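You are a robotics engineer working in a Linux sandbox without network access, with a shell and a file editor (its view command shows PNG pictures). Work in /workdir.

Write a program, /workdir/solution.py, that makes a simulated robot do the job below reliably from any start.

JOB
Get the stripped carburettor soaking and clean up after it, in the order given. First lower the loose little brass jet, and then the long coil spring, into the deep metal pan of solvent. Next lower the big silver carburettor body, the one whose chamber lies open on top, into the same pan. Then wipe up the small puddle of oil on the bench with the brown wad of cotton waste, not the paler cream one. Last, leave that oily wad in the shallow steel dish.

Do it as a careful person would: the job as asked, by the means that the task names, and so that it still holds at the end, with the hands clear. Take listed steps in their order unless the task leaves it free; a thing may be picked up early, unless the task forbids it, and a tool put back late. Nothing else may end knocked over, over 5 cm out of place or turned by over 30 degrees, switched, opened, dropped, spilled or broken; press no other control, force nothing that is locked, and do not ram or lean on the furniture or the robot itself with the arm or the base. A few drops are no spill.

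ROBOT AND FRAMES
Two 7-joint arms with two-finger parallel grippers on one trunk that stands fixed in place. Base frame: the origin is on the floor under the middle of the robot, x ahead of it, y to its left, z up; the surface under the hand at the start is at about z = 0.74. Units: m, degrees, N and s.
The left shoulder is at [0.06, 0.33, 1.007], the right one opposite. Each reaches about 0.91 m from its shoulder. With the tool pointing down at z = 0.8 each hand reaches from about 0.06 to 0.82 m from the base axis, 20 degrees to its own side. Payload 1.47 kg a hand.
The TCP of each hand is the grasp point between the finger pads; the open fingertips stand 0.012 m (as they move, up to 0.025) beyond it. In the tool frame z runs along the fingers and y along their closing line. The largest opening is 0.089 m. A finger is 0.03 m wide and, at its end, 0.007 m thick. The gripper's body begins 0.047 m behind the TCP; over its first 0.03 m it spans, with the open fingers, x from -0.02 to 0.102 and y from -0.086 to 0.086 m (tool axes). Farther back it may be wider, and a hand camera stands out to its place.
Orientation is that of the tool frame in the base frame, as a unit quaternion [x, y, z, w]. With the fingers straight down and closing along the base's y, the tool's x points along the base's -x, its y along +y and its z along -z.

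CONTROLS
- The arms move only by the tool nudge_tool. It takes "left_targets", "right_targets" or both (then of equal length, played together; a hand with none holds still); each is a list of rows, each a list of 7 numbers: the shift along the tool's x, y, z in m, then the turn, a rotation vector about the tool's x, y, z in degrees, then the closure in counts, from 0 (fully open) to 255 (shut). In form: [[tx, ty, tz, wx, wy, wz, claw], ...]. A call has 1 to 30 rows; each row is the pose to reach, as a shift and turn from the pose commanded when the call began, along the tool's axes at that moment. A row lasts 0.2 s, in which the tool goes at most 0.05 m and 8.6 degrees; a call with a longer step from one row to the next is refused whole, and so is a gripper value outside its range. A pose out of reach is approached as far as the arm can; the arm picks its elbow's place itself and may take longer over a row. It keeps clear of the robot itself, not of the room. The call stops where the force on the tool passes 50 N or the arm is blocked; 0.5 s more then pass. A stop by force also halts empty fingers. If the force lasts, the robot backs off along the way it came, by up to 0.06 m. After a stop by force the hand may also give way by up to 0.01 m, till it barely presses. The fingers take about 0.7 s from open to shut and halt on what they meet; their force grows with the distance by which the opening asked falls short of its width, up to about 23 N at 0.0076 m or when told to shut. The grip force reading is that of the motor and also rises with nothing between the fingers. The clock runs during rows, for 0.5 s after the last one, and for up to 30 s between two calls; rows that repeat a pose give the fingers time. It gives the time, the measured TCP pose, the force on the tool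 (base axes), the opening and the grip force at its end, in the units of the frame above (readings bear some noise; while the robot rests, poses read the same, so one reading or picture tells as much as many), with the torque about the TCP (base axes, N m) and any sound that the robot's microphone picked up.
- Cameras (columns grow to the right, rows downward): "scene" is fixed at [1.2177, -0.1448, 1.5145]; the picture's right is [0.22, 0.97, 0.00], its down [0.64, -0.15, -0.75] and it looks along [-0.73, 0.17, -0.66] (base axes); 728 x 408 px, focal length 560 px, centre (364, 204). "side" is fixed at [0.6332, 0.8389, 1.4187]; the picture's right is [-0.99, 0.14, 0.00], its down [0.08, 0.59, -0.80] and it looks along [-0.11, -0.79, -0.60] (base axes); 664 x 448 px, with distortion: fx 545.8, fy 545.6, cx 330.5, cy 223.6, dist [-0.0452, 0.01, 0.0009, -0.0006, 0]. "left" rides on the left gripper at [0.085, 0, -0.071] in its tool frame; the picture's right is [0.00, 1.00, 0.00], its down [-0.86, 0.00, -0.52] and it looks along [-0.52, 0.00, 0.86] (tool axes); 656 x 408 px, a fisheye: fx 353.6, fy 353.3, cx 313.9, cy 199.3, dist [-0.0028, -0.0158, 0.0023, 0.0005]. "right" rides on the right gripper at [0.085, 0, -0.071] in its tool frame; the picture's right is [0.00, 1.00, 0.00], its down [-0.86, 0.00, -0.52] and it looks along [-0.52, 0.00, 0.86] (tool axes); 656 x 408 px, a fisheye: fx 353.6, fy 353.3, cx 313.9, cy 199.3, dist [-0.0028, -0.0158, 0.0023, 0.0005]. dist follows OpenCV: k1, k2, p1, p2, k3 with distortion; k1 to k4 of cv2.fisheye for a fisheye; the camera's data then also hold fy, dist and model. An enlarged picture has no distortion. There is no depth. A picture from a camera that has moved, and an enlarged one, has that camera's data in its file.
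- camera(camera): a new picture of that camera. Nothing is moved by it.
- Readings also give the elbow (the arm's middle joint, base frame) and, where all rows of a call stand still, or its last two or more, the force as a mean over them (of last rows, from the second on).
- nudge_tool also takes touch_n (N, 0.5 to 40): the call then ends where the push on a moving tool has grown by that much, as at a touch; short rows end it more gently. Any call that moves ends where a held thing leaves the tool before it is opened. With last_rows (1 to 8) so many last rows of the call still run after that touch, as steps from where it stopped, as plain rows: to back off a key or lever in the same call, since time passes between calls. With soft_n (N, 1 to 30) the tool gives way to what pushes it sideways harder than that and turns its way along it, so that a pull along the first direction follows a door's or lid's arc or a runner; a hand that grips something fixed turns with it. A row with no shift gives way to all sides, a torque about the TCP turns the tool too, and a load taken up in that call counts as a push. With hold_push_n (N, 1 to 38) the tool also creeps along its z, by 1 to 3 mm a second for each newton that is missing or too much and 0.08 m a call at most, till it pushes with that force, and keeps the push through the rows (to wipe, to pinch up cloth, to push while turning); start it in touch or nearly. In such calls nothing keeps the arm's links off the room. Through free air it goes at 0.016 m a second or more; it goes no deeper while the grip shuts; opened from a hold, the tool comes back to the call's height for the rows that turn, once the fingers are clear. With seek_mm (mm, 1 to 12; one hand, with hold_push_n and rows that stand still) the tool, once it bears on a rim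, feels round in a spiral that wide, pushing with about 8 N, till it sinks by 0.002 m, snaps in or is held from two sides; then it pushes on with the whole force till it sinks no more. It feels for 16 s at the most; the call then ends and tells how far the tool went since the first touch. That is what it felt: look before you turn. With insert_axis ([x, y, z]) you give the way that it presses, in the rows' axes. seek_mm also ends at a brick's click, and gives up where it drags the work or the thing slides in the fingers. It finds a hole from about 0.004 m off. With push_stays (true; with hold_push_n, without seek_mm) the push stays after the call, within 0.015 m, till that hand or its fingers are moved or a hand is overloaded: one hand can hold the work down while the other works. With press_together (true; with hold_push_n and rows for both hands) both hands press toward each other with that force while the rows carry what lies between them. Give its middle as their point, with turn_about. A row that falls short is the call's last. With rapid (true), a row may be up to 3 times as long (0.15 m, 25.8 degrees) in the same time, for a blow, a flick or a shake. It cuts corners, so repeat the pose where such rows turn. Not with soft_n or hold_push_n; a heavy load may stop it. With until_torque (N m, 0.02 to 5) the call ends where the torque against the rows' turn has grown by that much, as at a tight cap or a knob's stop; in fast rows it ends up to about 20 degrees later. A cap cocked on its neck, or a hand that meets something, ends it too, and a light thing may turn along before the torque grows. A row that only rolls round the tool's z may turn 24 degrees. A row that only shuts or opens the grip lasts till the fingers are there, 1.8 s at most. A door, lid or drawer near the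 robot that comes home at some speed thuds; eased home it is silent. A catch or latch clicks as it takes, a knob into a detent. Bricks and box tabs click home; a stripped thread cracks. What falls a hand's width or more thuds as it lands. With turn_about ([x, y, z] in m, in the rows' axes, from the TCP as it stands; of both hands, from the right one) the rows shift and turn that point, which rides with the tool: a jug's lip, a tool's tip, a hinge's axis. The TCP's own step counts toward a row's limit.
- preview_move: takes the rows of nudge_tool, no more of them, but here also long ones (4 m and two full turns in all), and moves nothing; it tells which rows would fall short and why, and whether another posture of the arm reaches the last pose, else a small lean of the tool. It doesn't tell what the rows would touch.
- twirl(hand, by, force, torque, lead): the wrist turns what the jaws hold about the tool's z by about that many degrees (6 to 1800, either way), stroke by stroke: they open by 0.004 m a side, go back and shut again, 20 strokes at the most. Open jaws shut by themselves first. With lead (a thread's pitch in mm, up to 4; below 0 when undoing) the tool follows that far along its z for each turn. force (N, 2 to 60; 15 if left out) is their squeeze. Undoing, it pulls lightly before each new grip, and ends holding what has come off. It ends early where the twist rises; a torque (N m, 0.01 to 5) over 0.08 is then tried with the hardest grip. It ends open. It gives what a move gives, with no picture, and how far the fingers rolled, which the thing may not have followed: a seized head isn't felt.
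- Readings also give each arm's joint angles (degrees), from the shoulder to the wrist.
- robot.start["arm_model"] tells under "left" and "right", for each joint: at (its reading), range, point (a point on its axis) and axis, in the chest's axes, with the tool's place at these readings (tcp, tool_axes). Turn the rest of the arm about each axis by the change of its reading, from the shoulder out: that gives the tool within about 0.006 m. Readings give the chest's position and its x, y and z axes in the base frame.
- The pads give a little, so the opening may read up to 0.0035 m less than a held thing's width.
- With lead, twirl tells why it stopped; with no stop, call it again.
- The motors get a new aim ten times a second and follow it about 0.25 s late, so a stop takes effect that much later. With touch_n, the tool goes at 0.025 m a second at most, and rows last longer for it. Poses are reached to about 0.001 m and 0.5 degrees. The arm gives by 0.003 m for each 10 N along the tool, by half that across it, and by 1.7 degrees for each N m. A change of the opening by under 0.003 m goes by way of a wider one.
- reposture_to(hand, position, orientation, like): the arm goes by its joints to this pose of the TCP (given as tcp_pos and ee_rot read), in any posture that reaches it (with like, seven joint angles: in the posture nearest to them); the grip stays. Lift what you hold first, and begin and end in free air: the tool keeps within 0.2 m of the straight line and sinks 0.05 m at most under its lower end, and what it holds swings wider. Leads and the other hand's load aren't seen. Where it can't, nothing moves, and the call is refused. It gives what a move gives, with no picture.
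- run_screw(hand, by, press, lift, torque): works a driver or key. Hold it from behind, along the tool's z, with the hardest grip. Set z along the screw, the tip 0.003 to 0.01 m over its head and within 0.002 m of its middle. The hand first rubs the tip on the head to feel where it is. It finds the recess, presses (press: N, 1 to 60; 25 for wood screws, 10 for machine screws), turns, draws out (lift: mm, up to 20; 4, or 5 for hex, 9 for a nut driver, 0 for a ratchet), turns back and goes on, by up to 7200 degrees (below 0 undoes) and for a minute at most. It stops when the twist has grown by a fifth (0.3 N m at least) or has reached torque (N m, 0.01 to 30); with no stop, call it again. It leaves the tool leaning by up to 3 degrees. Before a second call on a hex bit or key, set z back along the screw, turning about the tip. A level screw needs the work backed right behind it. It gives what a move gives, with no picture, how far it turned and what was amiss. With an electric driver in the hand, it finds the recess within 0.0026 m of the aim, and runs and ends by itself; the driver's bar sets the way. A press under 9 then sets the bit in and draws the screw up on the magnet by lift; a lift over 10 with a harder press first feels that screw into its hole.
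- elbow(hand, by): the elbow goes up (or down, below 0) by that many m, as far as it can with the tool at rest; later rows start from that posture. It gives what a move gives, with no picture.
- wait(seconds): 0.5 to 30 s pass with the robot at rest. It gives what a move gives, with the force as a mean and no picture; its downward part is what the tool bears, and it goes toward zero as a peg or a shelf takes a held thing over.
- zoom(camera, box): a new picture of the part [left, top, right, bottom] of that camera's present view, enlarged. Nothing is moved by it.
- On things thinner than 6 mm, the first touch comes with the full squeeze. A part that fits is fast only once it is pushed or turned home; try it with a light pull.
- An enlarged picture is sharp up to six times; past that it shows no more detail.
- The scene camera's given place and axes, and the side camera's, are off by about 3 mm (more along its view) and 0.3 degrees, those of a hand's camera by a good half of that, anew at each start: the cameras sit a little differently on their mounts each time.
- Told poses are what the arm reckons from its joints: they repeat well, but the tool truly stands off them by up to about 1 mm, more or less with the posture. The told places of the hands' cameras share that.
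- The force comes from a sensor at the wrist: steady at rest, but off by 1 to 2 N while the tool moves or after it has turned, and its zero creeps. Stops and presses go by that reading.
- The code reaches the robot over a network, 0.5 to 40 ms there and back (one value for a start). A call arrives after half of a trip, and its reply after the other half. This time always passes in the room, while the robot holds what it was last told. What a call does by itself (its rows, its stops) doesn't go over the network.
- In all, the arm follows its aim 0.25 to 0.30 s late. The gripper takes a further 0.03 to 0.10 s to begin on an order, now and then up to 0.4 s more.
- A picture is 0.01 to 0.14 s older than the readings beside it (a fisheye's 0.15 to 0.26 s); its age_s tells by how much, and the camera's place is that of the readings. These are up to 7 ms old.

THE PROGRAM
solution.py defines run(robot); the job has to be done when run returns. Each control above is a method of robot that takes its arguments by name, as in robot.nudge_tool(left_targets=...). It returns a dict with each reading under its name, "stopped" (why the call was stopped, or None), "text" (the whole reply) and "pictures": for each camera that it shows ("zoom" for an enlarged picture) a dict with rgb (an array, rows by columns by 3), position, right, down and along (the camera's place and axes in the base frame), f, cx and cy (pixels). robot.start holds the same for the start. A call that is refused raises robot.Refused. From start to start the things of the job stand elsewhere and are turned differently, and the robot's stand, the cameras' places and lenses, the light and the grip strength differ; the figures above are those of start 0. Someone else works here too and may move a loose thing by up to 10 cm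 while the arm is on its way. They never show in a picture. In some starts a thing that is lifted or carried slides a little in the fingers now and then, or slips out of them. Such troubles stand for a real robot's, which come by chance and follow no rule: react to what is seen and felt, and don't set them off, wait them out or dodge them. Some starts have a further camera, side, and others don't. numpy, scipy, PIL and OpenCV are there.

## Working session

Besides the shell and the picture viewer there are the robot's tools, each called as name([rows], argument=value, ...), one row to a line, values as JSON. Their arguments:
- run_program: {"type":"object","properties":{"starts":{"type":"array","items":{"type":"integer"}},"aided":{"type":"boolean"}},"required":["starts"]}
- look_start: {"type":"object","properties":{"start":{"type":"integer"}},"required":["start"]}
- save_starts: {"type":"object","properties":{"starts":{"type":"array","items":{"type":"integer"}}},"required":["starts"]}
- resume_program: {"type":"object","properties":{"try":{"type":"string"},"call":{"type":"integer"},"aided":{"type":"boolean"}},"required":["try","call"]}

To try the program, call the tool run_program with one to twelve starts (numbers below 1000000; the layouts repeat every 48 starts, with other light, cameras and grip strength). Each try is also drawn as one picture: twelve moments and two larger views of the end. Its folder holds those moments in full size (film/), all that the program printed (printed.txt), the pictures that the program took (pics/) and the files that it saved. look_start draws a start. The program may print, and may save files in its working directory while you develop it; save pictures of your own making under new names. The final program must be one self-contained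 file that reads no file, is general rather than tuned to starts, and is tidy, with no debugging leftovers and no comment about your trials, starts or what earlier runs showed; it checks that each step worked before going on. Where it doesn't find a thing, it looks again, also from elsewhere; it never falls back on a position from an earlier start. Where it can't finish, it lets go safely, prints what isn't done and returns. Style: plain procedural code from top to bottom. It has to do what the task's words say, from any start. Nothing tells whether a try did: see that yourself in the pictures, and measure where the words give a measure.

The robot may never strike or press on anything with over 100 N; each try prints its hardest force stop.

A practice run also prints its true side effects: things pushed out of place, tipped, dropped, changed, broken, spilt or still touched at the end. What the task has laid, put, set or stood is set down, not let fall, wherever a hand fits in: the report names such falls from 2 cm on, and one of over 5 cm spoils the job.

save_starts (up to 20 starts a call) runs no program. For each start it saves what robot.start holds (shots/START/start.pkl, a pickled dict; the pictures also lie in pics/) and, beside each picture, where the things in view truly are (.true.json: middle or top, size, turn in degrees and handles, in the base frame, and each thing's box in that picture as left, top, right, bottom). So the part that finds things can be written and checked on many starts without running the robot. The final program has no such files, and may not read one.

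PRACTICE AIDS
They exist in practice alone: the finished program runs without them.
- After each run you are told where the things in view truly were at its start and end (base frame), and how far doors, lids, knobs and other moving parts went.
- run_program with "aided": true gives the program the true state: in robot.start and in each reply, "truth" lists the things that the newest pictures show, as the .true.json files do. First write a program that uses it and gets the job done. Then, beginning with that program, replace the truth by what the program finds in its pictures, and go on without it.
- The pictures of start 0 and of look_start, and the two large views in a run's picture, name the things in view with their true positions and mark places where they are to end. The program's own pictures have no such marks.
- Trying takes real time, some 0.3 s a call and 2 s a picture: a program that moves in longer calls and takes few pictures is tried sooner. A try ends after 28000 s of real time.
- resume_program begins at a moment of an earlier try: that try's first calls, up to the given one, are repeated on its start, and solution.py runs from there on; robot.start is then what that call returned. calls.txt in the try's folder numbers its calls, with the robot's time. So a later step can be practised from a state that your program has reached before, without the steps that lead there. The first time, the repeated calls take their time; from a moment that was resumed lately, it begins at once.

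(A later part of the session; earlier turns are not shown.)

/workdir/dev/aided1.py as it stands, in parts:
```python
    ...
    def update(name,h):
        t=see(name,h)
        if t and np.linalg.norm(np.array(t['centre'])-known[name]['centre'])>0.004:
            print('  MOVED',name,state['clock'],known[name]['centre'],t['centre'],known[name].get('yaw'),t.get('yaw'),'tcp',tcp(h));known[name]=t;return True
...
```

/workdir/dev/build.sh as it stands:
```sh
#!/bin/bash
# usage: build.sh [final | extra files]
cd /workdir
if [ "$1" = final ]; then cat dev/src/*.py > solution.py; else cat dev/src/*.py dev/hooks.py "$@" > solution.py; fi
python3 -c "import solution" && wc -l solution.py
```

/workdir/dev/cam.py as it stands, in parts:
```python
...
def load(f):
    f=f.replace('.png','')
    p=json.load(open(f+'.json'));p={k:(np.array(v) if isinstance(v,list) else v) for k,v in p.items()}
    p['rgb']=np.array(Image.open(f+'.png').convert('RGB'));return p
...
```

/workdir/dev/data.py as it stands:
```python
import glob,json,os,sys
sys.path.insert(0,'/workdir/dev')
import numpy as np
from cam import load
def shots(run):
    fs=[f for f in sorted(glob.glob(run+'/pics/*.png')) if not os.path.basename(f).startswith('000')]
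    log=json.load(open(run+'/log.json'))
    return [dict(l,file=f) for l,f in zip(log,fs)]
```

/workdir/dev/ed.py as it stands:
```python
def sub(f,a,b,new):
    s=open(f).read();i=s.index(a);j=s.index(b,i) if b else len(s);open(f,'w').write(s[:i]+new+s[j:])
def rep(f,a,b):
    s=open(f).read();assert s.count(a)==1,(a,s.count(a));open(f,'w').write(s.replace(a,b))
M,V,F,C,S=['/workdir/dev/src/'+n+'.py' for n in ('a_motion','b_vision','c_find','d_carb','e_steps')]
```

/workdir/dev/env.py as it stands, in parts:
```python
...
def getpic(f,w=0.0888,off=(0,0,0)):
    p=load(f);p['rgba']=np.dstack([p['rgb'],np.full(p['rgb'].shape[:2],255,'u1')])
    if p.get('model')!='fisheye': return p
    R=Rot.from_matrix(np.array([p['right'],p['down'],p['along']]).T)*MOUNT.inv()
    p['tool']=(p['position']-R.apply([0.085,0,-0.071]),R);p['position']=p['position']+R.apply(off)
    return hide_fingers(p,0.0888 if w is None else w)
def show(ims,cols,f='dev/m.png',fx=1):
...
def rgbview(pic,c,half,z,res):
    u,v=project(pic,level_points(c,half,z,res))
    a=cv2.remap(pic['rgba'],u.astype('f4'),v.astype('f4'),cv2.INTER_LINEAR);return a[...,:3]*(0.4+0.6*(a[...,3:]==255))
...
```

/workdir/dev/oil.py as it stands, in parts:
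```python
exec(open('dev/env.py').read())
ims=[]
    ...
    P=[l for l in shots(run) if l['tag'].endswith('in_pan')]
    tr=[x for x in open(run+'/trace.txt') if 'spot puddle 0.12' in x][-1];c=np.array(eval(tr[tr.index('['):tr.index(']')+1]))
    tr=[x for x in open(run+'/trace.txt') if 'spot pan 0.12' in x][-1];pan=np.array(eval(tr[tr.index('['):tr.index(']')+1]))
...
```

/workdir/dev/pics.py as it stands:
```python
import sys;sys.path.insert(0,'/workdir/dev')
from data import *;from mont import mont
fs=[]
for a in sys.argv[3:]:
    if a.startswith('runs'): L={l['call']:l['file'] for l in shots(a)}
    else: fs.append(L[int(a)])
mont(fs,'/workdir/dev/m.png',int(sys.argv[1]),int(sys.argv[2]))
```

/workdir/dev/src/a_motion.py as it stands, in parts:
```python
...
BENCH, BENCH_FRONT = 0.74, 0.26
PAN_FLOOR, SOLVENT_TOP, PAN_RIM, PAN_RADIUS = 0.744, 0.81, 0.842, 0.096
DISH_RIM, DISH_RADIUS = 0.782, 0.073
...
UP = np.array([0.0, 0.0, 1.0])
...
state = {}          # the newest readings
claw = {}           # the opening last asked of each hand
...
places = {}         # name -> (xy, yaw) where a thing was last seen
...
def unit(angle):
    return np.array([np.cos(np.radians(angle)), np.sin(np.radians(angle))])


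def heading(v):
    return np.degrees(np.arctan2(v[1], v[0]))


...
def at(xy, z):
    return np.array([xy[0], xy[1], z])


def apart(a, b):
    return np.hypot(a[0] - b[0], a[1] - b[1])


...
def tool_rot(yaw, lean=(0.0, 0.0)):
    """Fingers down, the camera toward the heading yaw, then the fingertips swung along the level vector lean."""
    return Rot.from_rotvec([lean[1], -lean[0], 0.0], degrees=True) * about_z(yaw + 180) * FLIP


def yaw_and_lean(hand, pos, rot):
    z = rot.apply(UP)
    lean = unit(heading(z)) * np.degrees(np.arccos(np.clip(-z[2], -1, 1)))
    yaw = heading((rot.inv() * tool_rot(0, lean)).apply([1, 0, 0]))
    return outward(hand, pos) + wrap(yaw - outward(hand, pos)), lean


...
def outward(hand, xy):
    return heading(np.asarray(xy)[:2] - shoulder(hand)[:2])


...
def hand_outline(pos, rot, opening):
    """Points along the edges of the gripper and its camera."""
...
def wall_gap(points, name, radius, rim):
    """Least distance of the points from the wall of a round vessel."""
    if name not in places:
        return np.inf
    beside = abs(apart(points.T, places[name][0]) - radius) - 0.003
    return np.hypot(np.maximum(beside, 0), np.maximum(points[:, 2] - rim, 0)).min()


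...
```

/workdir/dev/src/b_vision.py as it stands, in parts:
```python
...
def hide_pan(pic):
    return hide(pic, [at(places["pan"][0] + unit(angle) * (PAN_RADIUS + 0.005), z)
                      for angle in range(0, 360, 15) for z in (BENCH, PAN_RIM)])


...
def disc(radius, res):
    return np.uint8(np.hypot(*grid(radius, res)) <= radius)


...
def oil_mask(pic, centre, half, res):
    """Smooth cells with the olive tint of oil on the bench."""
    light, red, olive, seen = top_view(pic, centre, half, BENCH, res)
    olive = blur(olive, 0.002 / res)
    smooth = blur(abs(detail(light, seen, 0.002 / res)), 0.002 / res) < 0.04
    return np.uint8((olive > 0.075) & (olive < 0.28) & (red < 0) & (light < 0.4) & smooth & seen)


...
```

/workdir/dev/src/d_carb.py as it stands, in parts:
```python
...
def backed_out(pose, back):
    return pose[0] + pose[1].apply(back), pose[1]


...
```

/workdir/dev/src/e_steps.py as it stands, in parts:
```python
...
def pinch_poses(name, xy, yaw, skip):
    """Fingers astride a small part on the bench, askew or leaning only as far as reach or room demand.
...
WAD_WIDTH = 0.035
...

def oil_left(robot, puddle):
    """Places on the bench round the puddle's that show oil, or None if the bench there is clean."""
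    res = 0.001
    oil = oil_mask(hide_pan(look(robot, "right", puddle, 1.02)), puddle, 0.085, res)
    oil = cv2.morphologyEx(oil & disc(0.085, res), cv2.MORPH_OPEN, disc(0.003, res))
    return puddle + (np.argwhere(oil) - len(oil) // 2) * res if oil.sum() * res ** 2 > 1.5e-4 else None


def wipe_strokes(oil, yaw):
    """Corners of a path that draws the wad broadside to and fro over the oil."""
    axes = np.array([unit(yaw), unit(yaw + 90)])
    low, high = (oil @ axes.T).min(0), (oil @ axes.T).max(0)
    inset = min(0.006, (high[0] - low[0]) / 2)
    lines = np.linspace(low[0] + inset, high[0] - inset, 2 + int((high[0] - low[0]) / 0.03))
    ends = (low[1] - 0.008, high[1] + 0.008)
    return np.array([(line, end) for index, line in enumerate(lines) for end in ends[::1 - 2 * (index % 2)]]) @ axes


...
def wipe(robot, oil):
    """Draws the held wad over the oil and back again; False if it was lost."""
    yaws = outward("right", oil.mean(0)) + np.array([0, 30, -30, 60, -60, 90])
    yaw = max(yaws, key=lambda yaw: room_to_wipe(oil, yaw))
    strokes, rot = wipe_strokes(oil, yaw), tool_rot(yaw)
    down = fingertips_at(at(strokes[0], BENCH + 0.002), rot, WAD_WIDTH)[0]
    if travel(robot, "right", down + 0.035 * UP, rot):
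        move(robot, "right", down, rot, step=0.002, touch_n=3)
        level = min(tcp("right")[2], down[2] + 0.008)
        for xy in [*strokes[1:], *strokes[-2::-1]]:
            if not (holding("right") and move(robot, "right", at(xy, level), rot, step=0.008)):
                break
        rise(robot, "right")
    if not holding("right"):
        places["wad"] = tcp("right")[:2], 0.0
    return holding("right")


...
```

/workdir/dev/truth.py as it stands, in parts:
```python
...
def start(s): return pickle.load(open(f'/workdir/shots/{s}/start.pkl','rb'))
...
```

View /workdir/dev/m.png

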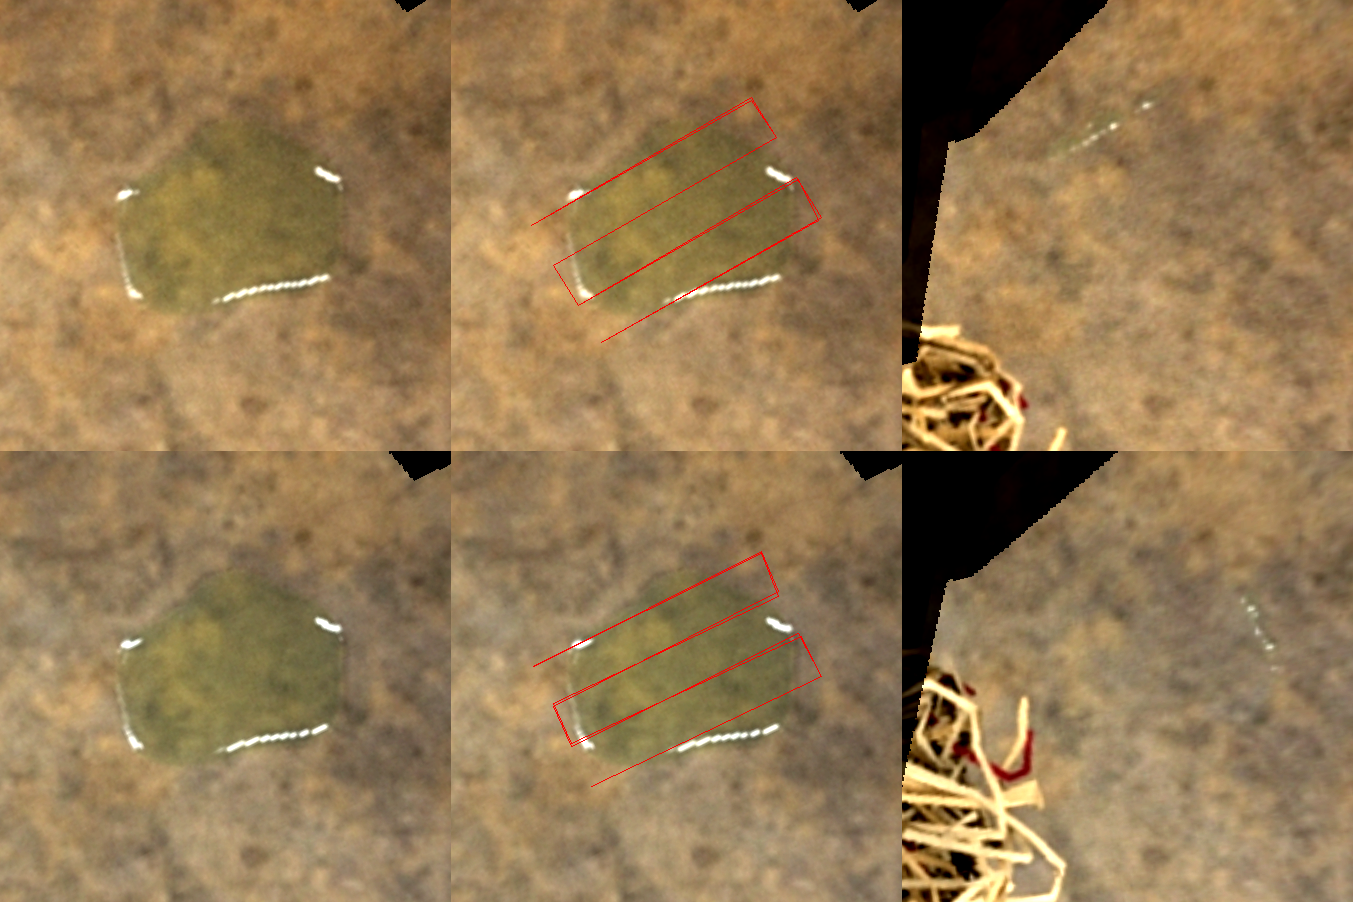

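```bash
cd /workdir; cat > /tmp/t2.py <<'EOF'
exec(open('/workdir/dev/ed.py').read())
sub(S,'def wipe_strokes(oil, yaw):','    down = fingertips_at','''def wipe_strokes(oil, yaw, margin):
    """Corners of a path that draws the wad broadside to and fro over the oil and a margin round it."""
    axes = np.array([unit(yaw), unit(yaw + 90)])
    low, high = (oil @ axes.T).min(0) - margin, (oil @ axes.T).max(0) + margin
    lines = np.linspace(low[0] + 0.012, high[0] - 0.012, 1 + int((high[0] - low[0]) / 0.025))
    ends = (low[1], high[1])
    return np.array([(line, end) for index, line in enumerate(lines) for end in ends[::1 - 2 * (index % 2)]]) @ axes


def room_to_wipe(strokes, yaw):
    """How near the hand or the wad would come to the pan or the dish, if nearer than is comfortable."""
    wad = np.linspace(at(unit(yaw) * -0.07, BENCH), at(unit(yaw) * 0.07, BENCH), 7)
    outline = np.vstack([hand_outline(0.77 * UP, tool_rot(yaw), WAD_WIDTH), wad])
    points = np.vstack([outline + at(xy, 0) for xy in strokes])
    return min(0.02, wall_gap(points, "pan", PAN_RADIUS, PAN_RIM), wall_gap(points, "dish", DISH_RADIUS, DISH_RIM))


def wipe(robot, oil):
    """Draws the held wad over the oil and back again; False if it was lost."""
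    yaws = outward("right", oil.mean(0)) + np.array([0, 30, -30, 60, -60, 90])
    paths = [(wipe_strokes(oil, yaw, margin), yaw) for margin in (0.022, 0.015, 0.008) for yaw in yaws]
    strokes, yaw = max(paths, key=lambda path: room_to_wipe(*path))
    rot = tool_rot(yaw)
''')
EOF
python3 /tmp/t2.py; cat > /tmp/o.py <<'EOF'
exec(open('dev/env.py').read())
import pickle
state.update(pickle.load(open(glob.glob('shots/*/start.pkl')[0],'rb')))
ims=[]
for run in sorted(glob.glob('runs/03[56]_*')):
    L=[l for l in shots(run) if 'oil_left' in l['tag']]
    T=open(run+'/trace.txt').read().split('\n')
    g=lambda k:(lambda tr:np.array(eval(tr[tr.index('['):tr.index(']')+1])))([x for x in T if 'spot %s 0.12'%k in x][-1])
    c=g('puddle');places['pan']=g('pan'),0;places['dish']=g('dish'),0
    l=L[0];p=getpic(l['file'],l['w'],np.array(l['off']['right'])/1000)
    res=0.001
    oil = oil_mask(hide_pan(p), c, 0.085, res)
    oil = cv2.morphologyEx(oil & disc(0.085, res), cv2.MORPH_OPEN, disc(0.003, res))
    oil=c + (np.argwhere(oil) - len(oil) // 2) * res
    yaws = outward("right", oil.mean(0)) + np.array([0, 30, -30, 60, -60, 90])
    paths = [(wipe_strokes(oil, yaw, margin), yaw,margin) for margin in (0.022, 0.015, 0.008) for yaw in yaws]
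    strokes, yaw,margin = max(paths, key=lambda path: room_to_wipe(*path[:2]))
    print(run,round(yaw-yaws[0]),margin,round(room_to_wipe(strokes,yaw),3),len(strokes)//2)
    im=rgbview(p,c,0.2,BENCH,0.0016);im=np.clip(im*(120/np.median(im)),0,255).astype('u1').copy()
    px=lambda w:((w-c)/0.0016+125)[...,::-1].astype(np.int32)
    cv2.polylines(im,[px(strokes)],False,(255,0,0),1)
    hull=cv2.convexHull(px(np.vstack([strokes+unit(yaw)*a+unit(yaw+90)*b for a in(-.06,.06) for b in (-.03,.03)])))
    cv2.polylines(im,[hull],True,(0,0,255),1);ims.append(im)
show(ims,6)
EOF
python3 /tmp/o.py
```

```text
runs/035_start52 0 0.022 0.02 5
runs/035_start54 90 0.008 0.016 5
runs/035_start57 0 0.022 0.02 5
runs/035_start58 0 0.022 0.02 5
runs/035_start59 0 0.022 0.02 5
runs/035_start60 0 0.022 0.02 5
runs/035_start61 0 0.022 0.02 5
runs/035_start63 0 0.022 0.02 5
runs/036_start13 0 0.022 0.02 5
runs/036_start16 0 0.022 0.02 5
runs/036_start4 0 0.022 0.02 5
runs/036_start6 90 0.008 0.016 4
runs/036_start65 0 0.022 0.02 5
runs/036_start66 0 0.022 0.02 5
runs/036_start67 -30 0.022 0.02 5
runs/036_start96 0 0.022 0.02 5
runs/036_start97 0 0.022 0.02 5
runs/036_start99 0 0.022 0.02 5
```

View /workdir/dev/m.png

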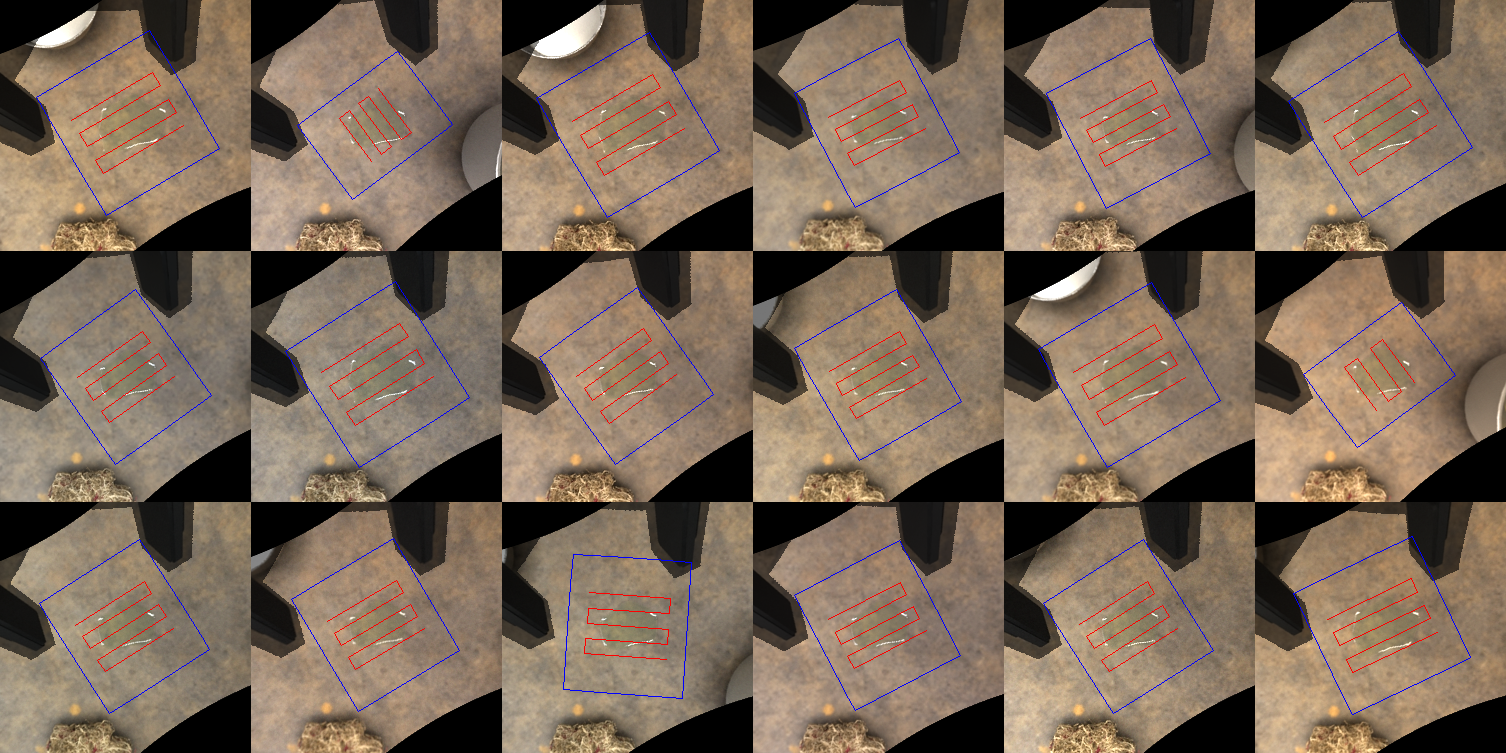

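```bash
cd /workdir; cat > /tmp/t2.py <<'EOF'
exec(open('/workdir/dev/ed.py').read())
sub(S,'def wipe_strokes(oil, yaw, margin):','    down = fingertips_at','''def room_to_wipe(xy, yaw):
    """How near the hand or the wad, wiping at that place, comes to the pan or the dish."""
    wad = np.linspace(at(xy - unit(yaw) * 0.06, BENCH), at(xy + unit(yaw) * 0.06, BENCH), 7)
    points = np.vstack([hand_outline(at(xy, BENCH + 0.03), tool_rot(yaw), WAD_WIDTH), wad])
    return min(wall_gap(points, "pan", PAN_RADIUS, PAN_RIM), wall_gap(points, "dish", DISH_RADIUS, DISH_RIM))


def wipe_strokes(oil, yaw):
    """A path that draws the wad broadside to and fro over the oil and a margin round it, cut back where room lacks.

    Gives how much was cut, the path's corners and the hand's turn.
    """
    axes, middle, cut = np.array([unit(yaw), unit(yaw + 90)]), oil.mean(0), 0
    low, high = (oil @ axes.T).min(0) - 0.022, (oil @ axes.T).max(0) + 0.022
    lines = np.linspace(low[0] + 0.012, high[0] - 0.012, 1 + int((high[0] - low[0]) / 0.025))
    ends = (low[1], high[1])
    corners = np.array([(line, end) for index, line in enumerate(lines) for end in ends[::1 - 2 * (index % 2)]]) @ axes
    for corner in corners:
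        while room_to_wipe(corner, yaw) < 0.018 and apart(corner, middle) > 0.02:
            corner += unit(heading(middle - corner)) * 0.003
            cut += 0.003
    return cut, corners, tool_rot(yaw)


def wipe(robot, oil):
    """Draws the held wad over the oil and back again; False if it was lost."""
    yaws = outward("right", oil.mean(0)) + np.array([0, 30, -30, 60, -60, 90])
    _, strokes, rot = min((wipe_strokes(oil, yaw) for yaw in yaws), key=first)
''')
EOF
python3 /tmp/t2.py; python3 - <<'EOF'
s=open('/tmp/o.py').read()
i=s.index('    paths =');j=s.index('    im=rgbview')
s=s[:i]+'''    t=time.time();P=[(*wipe_strokes(oil,y),y) for y in yaws];cut,strokes,rot,yaw=min(P,key=first)
    dense=np.linspace(strokes[:-1],strokes[1:],10).reshape(-1,2)
    print(run,round(yaw-yaws[0]),[round(p[0],3) for p in P],round(min(room_to_wipe(x,yaw) for x in dense),3),round(time.time()-t,2))
'''+s[j:]
open('/tmp/o.py','w').write(s)
EOF
python3 /tmp/o.py
```

```text
runs/035_start52 0 [0, 0.015, 0.015, 0.006, 0.003, 0] 0.025 0.07
runs/035_start54 90 [0.105, 0.21, 0.063, 0.147, 0.093, 0.051] 0.018 0.19
runs/035_start57 0 [0, 0.048, 0.048, 0.03, 0.03, 0] 0.009 0.09
runs/035_start58 0 [0, 0, 0, 0, 0, 0] 0.174 0.06
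runs/035_start59 0 [0, 0.036, 0, 0.021, 0, 0.012] 0.031 0.07
runs/035_start60 0 [0, 0, 0, 0, 0, 0] 0.075 0.06
runs/035_start61 0 [0, 0, 0, 0, 0, 0] 0.087 0.07
runs/035_start63 0 [0, 0, 0, 0, 0, 0] 0.121 0.07
runs/036_start13 0 [0, 0, 0, 0, 0, 0] 0.082 0.06
runs/036_start16 0 [0, 0, 0, 0, 0, 0] 0.047 0.06
runs/036_start4 0 [0, 0.015, 0.015, 0.003, 0, 0] 0.026 0.07
runs/036_start6 90 [0.093, 0.108, 0.06, 0.144, 0.069, 0.051] 0.018 0.15
runs/036_start65 0 [0, 0, 0, 0, 0, 0] 0.117 0.07
runs/036_start66 0 [0, 0, 0, 0, 0, 0] 0.049 0.07
runs/036_start67 -30 [0.006, 0.006, 0, 0.021, 0, 0] 0.03 0.07
runs/036_start96 0 [0, 0, 0, 0, 0, 0] 0.103 0.07
runs/036_start97 0 [0, 0, 0, 0, 0, 0] 0.054 0.08
runs/036_start99 0 [0, 0, 0, 0, 0, 0] 0.066 0.07
```

```bash
cd /workdir; sed -i 's/while room_to_wipe(corner, yaw) < 0.018/while room_to_wipe(corner, yaw) < 0.02/' dev/src/e_steps.py; dev/build.sh dev/exp10.py; ls -d runs/028_*
```

```text
1311 solution.py
runs/028_start48
runs/028_start49
runs/028_start50
runs/028_start51
runs/028_start55
runs/028_start56
```

run_program(starts=[6,9,16,19,2,11], aided=true)

```text
start 6: the program ran to its end; ended at 389 s after 201 calls; force stops 0; side effects: none; picture: runs/037_start6/film.png
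truly, at the start (base frame, m): main jet middle [0.396, 0.04, 0.743], turned -90.0 degrees; wash pan middle [0.581, 0.242, 0.791], turned 5.0 degrees; slide spring middle [0.286, 0.11, 0.748], turned -33.0 degrees; stripped carburettor middle [0.852, 0.294, 0.785], turned 88.0 degrees; oily cotton waste middle [0.717, -0.034, 0.756]; steel parts dish middle [0.344, -0.188, 0.761], turned -38.0 degrees
truly, at the end (base frame, m): main jet middle [0.633, 0.237, 0.747], turned -100.0 degrees; wash pan middle [0.581, 0.242, 0.791], turned 5.0 degrees; slide spring middle [0.588, 0.294, 0.772], turned -8.0 degrees; stripped carburettor middle [0.571, 0.242, 0.789], turned 42.0 degrees; oily cotton waste middle [0.344, -0.192, 0.77]; steel parts dish middle [0.344, -0.188, 0.761], turned -38.0 degrees; pebble middle [0.562, 0.647, 0.742], turned -40.0 degrees; sweet wrapper middle [0.583, 0.659, 0.74], its own corners [[0.561, 0.656, 0.74], [0.599, 0.645, 0.74], [0.605, 0.662, 0.74], [0.567, 0.674, 0.74]], 100% lying open; fallen leaf middle [0.305, 0.742, 0.742], turned -125.0 degrees; fallen leaf middle [0.37, 0.83, 0.742], turned 153.0 degrees; big screwdriver middle [0.657, -0.261, 0.753], turned 33.0 degrees; idle screw middle [0.615, 0.25, 0.823], turned to 180.0 degrees (shut 0.0, open 540.0); throttle lever middle [0.611, 0.235, 0.791], turned to -0.0 degrees (shut 0.0, open 75.0); choke knob middle [0.597, 0.204, 0.797], slid to 0.0 (shut 0.0, open 0.013)
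truly, parts that move: idle screw turns from 0 (shut) to 540 (open) degrees: 180 at the start, 180 to 180 on the way, 180 at the end; choke knob slides from 0 (shut) to 13 (open) mm: 0 at the start, 0 to 0 on the way, 0 at the end; throttle lever turns from 0 (shut) to 75 (open) degrees: -0 at the start, -0 to -0 on the way, -0 at the end
drop wad [0.713, -0.033, 0.9] 247
drop wad [0.717, -0.042, 0.901] 268
All done.

start 9: the program ran to its end; ended at 340 s after 176 calls; force stops 0; side effects: none; picture: runs/037_start9/film.png
truly, at the start (base frame, m): main jet middle [0.346, -0.06, 0.743], turned -90.0 degrees; wash pan middle [0.603, 0.304, 0.791], turned 32.0 degrees; slide spring middle [0.465, 0.051, 0.748], turned -4.0 degrees; stripped carburettor middle [0.606, 0.081, 0.785], turned 134.0 degrees; oily cotton waste middle [0.667, -0.134, 0.756]; steel parts dish middle [0.31, -0.188, 0.761], turned 175.0 degrees; idle screw middle [0.597, 0.125, 0.819], turned to 180.0 degrees (shut 0.0, open 540.0); throttle lever middle [0.613, 0.122, 0.787], turned to -0.0 degrees (shut 0.0, open 75.0); choke knob middle [0.643, 0.108, 0.793], slid to 0.0 (shut 0.0, open 0.013)
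truly, at the end (base frame, m): main jet middle [0.654, 0.303, 0.747], turned -94.0 degrees; wash pan middle [0.603, 0.304, 0.791], turned 32.0 degrees; slide spring middle [0.6, 0.367, 0.809], turned 1.0 degrees; stripped carburettor middle [0.595, 0.297, 0.789], turned 134.0 degrees; oily cotton waste middle [0.311, -0.192, 0.77]; steel parts dish middle [0.31, -0.188, 0.761], turned 175.0 degrees; pebble middle [0.512, 0.547, 0.742], turned -40.0 degrees; sweet wrapper middle [0.533, 0.559, 0.74], its own corners [[0.511, 0.556, 0.74], [0.549, 0.545, 0.74], [0.555, 0.562, 0.74], [0.516, 0.574, 0.74]], 100% lying open; fallen leaf middle [0.255, 0.642, 0.742], turned -125.0 degrees; big screwdriver middle [0.607, -0.361, 0.753], turned 33.0 degrees; fallen leaf middle [0.32, 0.73, 0.742], turned 153.0 degrees; idle screw middle [0.586, 0.341, 0.823], turned to 180.0 degrees (shut 0.0, open 540.0); throttle lever middle [0.602, 0.338, 0.791], turned to -0.0 degrees (shut 0.0, open 75.0); choke knob middle [0.632, 0.325, 0.797], slid to 0.0 (shut 0.0, open 0.013)
truly, parts that move: idle screw turns from 0 (shut) to 540 (open) degrees: 180 at the start, 180 to 180 on the way, 180 at the end; throttle lever turns from 0 (shut) to 75 (open) degrees: -0 at the start, -0 to -0 on the way, -0 at the end; choke knob slides from 0 (shut) to 13 (open) mm: 0 at the start, 0 to 0 on the way, 0 at the end
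drop wad [0.666, -0.13, 0.9] 204
drop wad [0.671, -0.134, 0.901] 224
All done.

start 16: the program ran to its end; ended at 425 s after 237 calls; force stops 0; side effects: none; picture: runs/037_start16/film.png
truly, at the start (base frame, m): main jet middle [0.446, -0.01, 0.743], turned -90.0 degrees; wash pan middle [0.658, 0.305, 0.791], turned -140.0 degrees; slide spring middle [0.366, 0.236, 0.748], turned 31.0 degrees; stripped carburettor middle [0.725, 0.05, 0.785], turned 7.0 degrees; oily cotton waste middle [0.767, -0.084, 0.756]; steel parts dish middle [0.461, -0.242, 0.761], turned 32.0 degrees
truly, at the end (base frame, m): main jet middle [0.712, 0.301, 0.747], turned -180.0 degrees; wash pan middle [0.658, 0.305, 0.791], turned -140.0 degrees; slide spring middle [0.656, 0.358, 0.809], turned 2.0 degrees; stripped carburettor middle [0.647, 0.302, 0.789], turned 9.0 degrees; oily cotton waste middle [0.456, -0.243, 0.77]; steel parts dish middle [0.461, -0.242, 0.761], turned 32.0 degrees; fallen leaf middle [0.355, 0.692, 0.742], turned -125.0 degrees; pebble middle [0.612, 0.597, 0.742], turned -40.0 degrees; fallen leaf middle [0.42, 0.78, 0.742], turned 153.0 degrees; sweet wrapper middle [0.633, 0.609, 0.74], its own corners [[0.611, 0.606, 0.74], [0.649, 0.595, 0.74], [0.655, 0.612, 0.74], [0.617, 0.624, 0.74]], 100% lying open; big screwdriver middle [0.707, -0.311, 0.753], turned 33.0 degrees; idle screw middle [0.688, 0.284, 0.823], turned to 180.0 degrees (shut 0.0, open 540.0); choke knob middle [0.648, 0.256, 0.797], slid to 0.0 (shut 0.0, open 0.013); throttle lever middle [0.677, 0.273, 0.791], turned to -0.0 degrees (shut 0.0, open 75.0)
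truly, parts that move: choke knob slides from 0 (shut) to 13 (open) mm: 0 at the start, 0 to 0 on the way, 0 at the end; idle screw turns from 0 (shut) to 540 (open) degrees: 180 at the start, 180 to 180 on the way, 180 at the end; throttle lever turns from 0 (shut) to 75 (open) degrees: -0 at the start, -0 to -0 on the way, -0 at the end
drop jet [0.625, 0.222, 0.903] 75
drop wad [0.766, -0.084, 0.9] 294
drop wad [0.61, -0.108, 0.9] 315
All done.

start 19: the program ran to its end; ended at 368 s after 195 calls; force stops 0; side effects: none; picture: runs/037_start19/film.png
truly, at the start (base frame, m): main jet middle [0.446, -0.06, 0.743], turned -90.0 degrees; wash pan middle [0.698, 0.163, 0.791], turned -100.0 degrees; slide spring middle [0.447, 0.186, 0.748], turned -110.0 degrees; stripped carburettor middle [0.916, 0.221, 0.785], turned -174.0 degrees; oily cotton waste middle [0.767, -0.134, 0.756]; steel parts dish middle [0.47, -0.32, 0.761], turned -37.0 degrees
truly, at the end (base frame, m): wash pan middle [0.698, 0.163, 0.791], turned -100.0 degrees; slide spring middle [0.754, 0.212, 0.809], turned -48.0 degrees; stripped carburettor middle [0.694, 0.159, 0.789], turned -174.0 degrees; oily cotton waste middle [0.462, -0.318, 0.771]; steel parts dish middle [0.47, -0.32, 0.761], turned -37.0 degrees; fallen leaf middle [0.355, 0.642, 0.742], turned -125.0 degrees; fallen leaf middle [0.42, 0.73, 0.742], turned 153.0 degrees; pebble middle [0.612, 0.547, 0.742], turned -40.0 degrees; sweet wrapper middle [0.633, 0.559, 0.74], its own corners [[0.611, 0.556, 0.74], [0.649, 0.545, 0.74], [0.655, 0.562, 0.74], [0.617, 0.574, 0.74]], 100% lying open; big screwdriver middle [0.706, -0.361, 0.753], turned 33.0 degrees
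truly, parts that move: idle screw turns from 0 (shut) to 540 (open) degrees: 180 at the start, 180 to 180 on the way, 180 at the end; throttle lever turns from 0 (shut) to 75 (open) degrees: -0 at the start, -0 to -0 on the way, -0 at the end; choke knob slides from 0 (shut) to 13 (open) mm: 0 at the start, 0 to 0 on the way, 0 at the end
drop wad [0.765, -0.133, 0.899] 234
drop wad [0.622, -0.249, 0.916] 324
All done.

start 2: the program ran to its end; ended at 432 s after 233 calls; force stops 0; side effects: slide spring was dropped, not set down; slide spring was let fall 8 cm into its place; picture: runs/037_start2/film.png
truly, at the start (base frame, m): main jet middle [0.346, 0.04, 0.743], turned -90.0 degrees; wash pan middle [0.503, 0.485, 0.791], turned -163.0 degrees; slide spring middle [0.236, 0.216, 0.748], turned 60.0 degrees; stripped carburettor middle [0.69, 0.181, 0.785], turned 93.0 degrees; oily cotton waste middle [0.667, -0.034, 0.756]; steel parts dish middle [0.298, -0.125, 0.761], turned -52.0 degrees; pilot jet middle [0.689, 0.188, 0.823], turned 93.0 degrees; idle screw middle [0.712, 0.22, 0.819], turned to 180.0 degrees (shut 0.0, open 540.0); throttle lever middle [0.722, 0.208, 0.787], turned to -0.0 degrees (shut 0.0, open 75.0)
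truly, at the end (base frame, m): main jet middle [0.552, 0.503, 0.747], turned -71.0 degrees; wash pan middle [0.503, 0.485, 0.791], turned -163.0 degrees; slide spring middle [0.49, 0.489, 0.752], turned 122.0 degrees; stripped carburettor middle [0.496, 0.474, 0.797], turned 96.0 degrees; oily cotton waste middle [0.317, -0.124, 0.779]; steel parts dish middle [0.298, -0.125, 0.761], turned -52.0 degrees; pilot jet middle [0.498, 0.474, 0.835], turned 96.0 degrees; idle screw middle [0.519, 0.507, 0.837], turned to 180.0 degrees (shut 0.0, open 540.0); throttle lever middle [0.527, 0.502, 0.802], turned to -0.0 degrees (shut 0.0, open 75.0); choke knob middle [0.543, 0.472, 0.801], slid to 0.0 (shut 0.0, open 0.013); pebble middle [0.512, 0.647, 0.742], turned -40.0 degrees; sweet wrapper middle [0.533, 0.659, 0.74], its own corners [[0.511, 0.656, 0.74], [0.549, 0.645, 0.74], [0.555, 0.662, 0.74], [0.517, 0.674, 0.74]], 100% lying open; fallen leaf middle [0.255, 0.742, 0.742], turned -125.0 degrees; big screwdriver middle [0.607, -0.261, 0.753], turned 33.0 degrees; fallen leaf middle [0.32, 0.83, 0.742], turned 153.0 degrees
truly, parts that move: idle screw turns from 0 (shut) to 540 (open) degrees: 180 at the start, 180 to 180 on the way, 180 at the end; throttle lever turns from 0 (shut) to 75 (open) degrees: -0 at the start, -0 to -0 on the way, -0 at the end; choke knob slides from 0 (shut) to 13 (open) mm: 0 at the start, 0 to 0 on the way, 0 at the end
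drop spring [0.444, 0.465, 0.904] 128
drop wad [0.669, -0.024, 0.9] 202
drop wad [0.379, -0.267, 0.914] 312
All done.

start 11: the program ran to its end; ended at 281 s after 147 calls; force stops 0; side effects: main jet was dropped, not set down; slide spring was dropped, not set down; main jet was let fall 13 cm into its place; slide spring was let fall 12 cm into its place; picture: runs/037_start11/film.png
truly, at the start (base frame, m): main jet middle [0.396, -0.06, 0.743], turned -90.0 degrees; wash pan middle [0.575, 0.175, 0.791], turned 13.0 degrees; slide spring middle [0.366, 0.077, 0.748], turned 151.0 degrees; stripped carburettor middle [0.89, 0.196, 0.785], turned -61.0 degrees; oily cotton waste middle [0.717, -0.134, 0.756]; steel parts dish middle [0.416, -0.456, 0.761], turned 165.0 degrees
truly, at the end (base frame, m): main jet middle [0.527, 0.126, 0.747], turned 166.0 degrees; wash pan middle [0.574, 0.175, 0.791], turned 13.0 degrees; slide spring middle [0.458, 0.179, 0.748], turned 123.0 degrees; stripped carburettor middle [0.89, 0.196, 0.785], turned -61.0 degrees; oily cotton waste middle [0.717, -0.134, 0.756]; steel parts dish middle [0.416, -0.456, 0.761], turned 165.0 degrees; fallen leaf middle [0.305, 0.642, 0.742], turned -125.0 degrees; pebble middle [0.562, 0.547, 0.742], turned -40.0 degrees; fallen leaf middle [0.37, 0.73, 0.742], turned 153.0 degrees; sweet wrapper middle [0.583, 0.559, 0.74], its own corners [[0.561, 0.556, 0.74], [0.599, 0.545, 0.74], [0.605, 0.562, 0.74], [0.567, 0.574, 0.74]], 100% lying open; big screwdriver middle [0.656, -0.361, 0.753], turned 33.0 degrees
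truly, parts that move: choke knob slides from 0 (shut) to 13 (open) mm: 0 at the start, 0 to 0 on the way, 0 at the end; idle screw turns from 0 (shut) to 540 (open) degrees: 180 at the start, 180 to 180 on the way, 180 at the end; throttle lever turns from 0 (shut) to 75 (open) degrees: -0 at the start, -0 to -0 on the way, -0 at the end
drop jet [0.619, 0.165, 0.905] 74
drop spring [0.496, 0.156, 0.903] 106
drop spring [0.499, 0.146, 0.903] 140
Not done: soaking the spring; soaking the carburettor; wiping up the oil; leaving the wad in the dish
```

```bash
cd /workdir; awk '$1>139' runs/037_start11/trace.txt | cut -c1-190 | grep -v "travel>\|look>rise" | head -90
```

```text
 141.6 74 camera left dev_run>work>soak_part>in_pan>locate>confirm>look
 141.6   spot pan 0.12 1.88 [0.576, 0.177] 0
 141.6 75 camera left dev_run>work>soak_part>in_pan
 141.6   spot spring 0.09 0.26 [0.532, 0.105] 77
 141.6   spot spring 0.09 0.17 [0.518, 0.115] 71
 143.5 77 camera left dev_run>work>soak_part>locate>confirm>look
 143.5   spot spring 0.12 1.31 [0.451, 0.19] 122
 144.9 79 camera left dev_run>work>soak_part>locate>confirm>look
 144.9   spot spring 0.12 2.07 [0.457, 0.18] 122
 153.7 82 camera left dev_run>work>soak_part>pick_part>hover
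 153.7   spot spring 0.03 2.28 [0.457, 0.18] 122
 153.7 83 dev_run>work>soak_part>pick_part>move l [0.458, 0.179, 0.796] w 0.0836 g 0.0 F [-1.7, 0.0, 1.9] STOP stopped in row 5 (left hand): the force on the tool changed 
 155.3 84 dev_run>work>soak_part>pick_part>move l [0.457, 0.18, 0.799] w 0.0836 g 0.1 F [-0.2, 0.0, -0.1] 
 162.8 88 camera left dev_run>work>soak_part>locate>confirm>look
 162.8   spot spring 0.12 2.08 [0.457, 0.18] 120
 171.6 91 camera left dev_run>work>soak_part>pick_part>hover
 171.6   spot spring 0.03 2.37 [0.455, 0.182] 122
 171.6 92 dev_run>work>soak_part>pick_part>move l [0.459, 0.186, 0.802] w 0.0836 g 0.0 F [-1.0, 0.0, 0.4] STOP stopped in row 3 (left hand): the force on the tool changed 
 172.8 93 dev_run>work>soak_part>pick_part>move l [0.459, 0.185, 0.801] w 0.0836 g 0.1 F [-0.2, -0.4, 0.6] 
 180.2 97 camera left dev_run>work>soak_part>locate>confirm>look
 180.2   spot spring 0.12 2.19 [0.457, 0.18] 120
 188.9 100 camera left dev_run>work>soak_part>pick_part>hover
 188.9   spot spring 0.03 2.35 [0.455, 0.182] 122
 188.9 101 dev_run>work>soak_part>pick_part>move l [0.459, 0.186, 0.802] w 0.0836 g 0.1 F [-0.5, 0.0, 0.7] STOP stopped in row 2 (left hand): the force on the tool changed 
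 190.1 102 dev_run>work>soak_part>pick_part>move l [0.459, 0.186, 0.802] w 0.0836 g 0.1 F [0.2, 0.1, -0.1] 
 197.5 106 camera left dev_run>work>soak_part>locate>confirm>look
 197.5   spot spring 0.12 2.01 [0.457, 0.18] 122
 206.5 109 camera left dev_run>work>soak_part>pick_part>hover
 206.5   spot spring 0.03 2.29 [0.457, 0.18] 122
 206.5 110 dev_run>work>soak_part>pick_part>move l [0.458, 0.179, 0.796] w 0.0836 g 0.0 F [-0.8, -0.3, 0.7] STOP stopped in row 5 (left hand): the force on the tool changed 
 208.1 111 dev_run>work>soak_part>pick_part>move l [0.457, 0.18, 0.799] w 0.0836 g 0.1 F [0.3, 0.3, -0.2] 
 215.6 115 camera left dev_run>work>soak_part>locate>confirm>look
 215.6   spot spring 0.12 2.14 [0.459, 0.178] 120
 228.5 121 camera left dev_run>work>soak_part>locate>confirm>look
 228.5   spot spring 0.12 2.18 [0.457, 0.18] 124
 237.6 124 camera left dev_run>work>soak_part>pick_part>hover
 237.6   spot spring 0.03 2.28 [0.457, 0.178] 122
 237.6 125 dev_run>work>soak_part>pick_part>move l [0.458, 0.18, 0.796] w 0.0836 g 0.1 F [-0.1, 0.0, 0.2] STOP stopped in row 4 (left hand): the force on the tool changed 
 239.0 126 dev_run>work>soak_part>pick_part>move l [0.457, 0.179, 0.8] w 0.0836 g 0.1 F [0.4, 0.0, -0.1] 
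 246.6 130 camera left dev_run>work>soak_part>locate>confirm>look
 246.6   spot spring 0.12 2.01 [0.457, 0.18] 122
 255.5 133 camera left dev_run>work>soak_part>pick_part>hover
 255.5   spot spring 0.03 2.25 [0.457, 0.18] 122
 255.5 134 dev_run>work>soak_part>pick_part>move l [0.457, 0.18, 0.796] w 0.0836 g 0.0 F [-1.1, 0.0, 1.3] STOP stopped in row 5 (left hand): the force on the tool changed 
 257.2 135 dev_run>work>soak_part>pick_part>move l [0.458, 0.18, 0.799] w 0.0836 g 0.1 F [-0.3, 0.3, -0.1] 
 264.8 139 camera left dev_run>work>soak_part>locate>confirm>look
 264.8   spot spring 0.12 2.09 [0.457, 0.18] 120
 273.7 142 camera left dev_run>work>soak_part>pick_part>hover
 273.7   spot spring 0.03 2.38 [0.455, 0.182] 122
 273.7 143 dev_run>work>soak_part>pick_part>move l [0.458, 0.186, 0.802] w 0.0836 g 0.1 F [-0.3, 0.0, 1.0] STOP stopped in row 2 (left hand): the force on the tool changed 
 274.7 144 dev_run>work>soak_part>pick_part>move l [0.46, 0.186, 0.802] w 0.0836 g 0.0 F [-0.9, 0.6, 1.6] 
 275.6 145 dev_run>clear_hand>park>rise>move l [0.46, 0.186, 0.861] w 0.0836 g 0.1 F [0.1, 0.3, -0.1] 
 277.2 146 dev_run>clear_hand>park>rise>move l [0.459, 0.186, 0.9] w 0.0836 g 0.1 F [-0.1, 0.5, 0.5] 
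 278.5 147 dev_run>clear_hand>park>move l [0.399, 0.55, 0.98] w 0.0836 g 0.1 F [-0.5, 0.6, -0.2] 
```

```bash
cd /workdir; ls runs/037_start11/pics | sed -n 1,60p | tr '\n' ' '; cat > /tmp/o2.py <<'EOF'
exec(open('dev/env.py').read())
import pickle
state.update(pickle.load(open(glob.glob('shots/*/start.pkl')[0],'rb')))
places['pan']=np.array([0.576,0.177]),0;places['carburettor']=np.array([0.89,0.196]),0
for skip in range(0,13,3):
    P=pinch_poses('spring',np.array([0.457,0.18]),122,skip)
    pos,rot=P[1];print(skip,pos.round(3),yaw_and_lean('left',pos,rot),claw['left'])
    for b in (0,0.015,0.03,0.045):
        pts=hand_outline(*backed_out(P[1],-b*UP),claw['left'])
        g=[wall_gap(p[None],'pan',PAN_RADIUS,PAN_RIM) for p in pts];k=np.argmin(g)
        print('   ',b,round(g[k],4),rot.inv().apply(pts[k]-backed_out(P[1],-b*UP)[0]).round(3),pts[k].round(3))
EOF
python3 /tmp/o2.py; python3 dev/pics.py 2 650 runs/037_start11 82 91
```

```text
000_left.json 000_left.png 000_right.json 000_right.png 000_scene.json 000_scene.png 000_side.json 000_side.png 007_right.json 007_right.png 010_right.json 010_right.png 014_left.json 014_left.png 016_left.json 016_left.png 018_left.json 018_left.png 021_left.json 021_left.png 023_left.json 023_left.png 027_right.json 027_right.png 030_right.json 030_right.png 034_left.json 034_left.png 038_left.json 038_left.png 051_left.json 051_left.png 052_left.json 052_left.png 055_left.json 055_left.png 059_left.json 059_left.png 072_left.json 072_left.png 073_left.json 073_left.png 075_left.json 075_left.png 078_left.json 078_left.png 082_left.json 082_left.png 094_left.json 094_left.png 095_left.json 095_left.png 097_left.json 097_left.png 100_left.json 100_left.png 104_left.json 104_left.png 111_left.json 111_left.png 0 [0.457 0.18  0.755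] (np.float64(76.99999999999997), array([0., 0.])) 0.08351828996322963
    0 0.0082 [-0.029  0.051 -0.081] [0.5   0.14  0.835]
    0.015 0.0093 [-0.027  0.05  -0.064] [0.5   0.142 0.834]
    0.03 0.0104 [-0.025  0.05  -0.047] [0.5   0.144 0.832]
    0.045 0.0114 [-0.025  0.05  -0.047] [0.5   0.144 0.847]
3 [0.457 0.179 0.757] (np.float64(76.99999999999994), array([-2.24951054, -9.74370065])) 0.08351828996322963
    0 0.0081 [-0.03   0.018 -0.084] [0.471 0.16  0.845]
    0.015 0.0151 [-0.015  0.05   0.015] [0.502 0.153 0.76 ]
    0.03 0.0164 [-0.015  0.05   0.015] [0.502 0.156 0.775]
    0.045 0.0176 [-0.015  0.05   0.015] [0.503 0.158 0.79 ]
6 [0.457 0.18  0.755] (np.float64(76.99999999999997), array([0., 0.])) 0.08351828996322963
    0 0.0082 [-0.029  0.051 -0.081] [0.5   0.14  0.835]
    0.015 0.0093 [-0.027  0.05  -0.064] [0.5   0.142 0.834]
    0.03 0.0104 [-0.025  0.05  -0.047] [0.5   0.144 0.832]
    0.045 0.0114 [-0.025  0.05  -0.047] [0.5   0.144 0.847]
9 [0.457 0.179 0.757] (np.float64(76.99999999999994), array([-2.24951054, -9.74370065])) 0.08351828996322963
    0 0.0081 [-0.03   0.018 -0.084] [0.471 0.16  0.845]
    0.015 0.0151 [-0.015  0.05   0.015] [0.502 0.153 0.76 ]
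    0.03 0.0164 [-0.015  0.05   0.015] [0.502 0.156 0.775]
    0.045 0.0176 [-0.015  0.05   0.015] [0.503 0.158 0.79 ]
12 [0.457 0.18  0.755] (np.float64(76.99999999999997), array([0., 0.])) 0.08351828996322963
    0 0.0082 [-0.029  0.051 -0.081] [0.5   0.14  0.835]
    0.015 0.0093 [-0.027  0.05  -0.064] [0.5   0.142 0.834]
    0.03 0.0104 [-0.025  0.05  -0.047] [0.5   0.144 0.832]
    0.045 0.0114 [-0.025  0.05  -0.047] [0.5   0.144 0.847]
```

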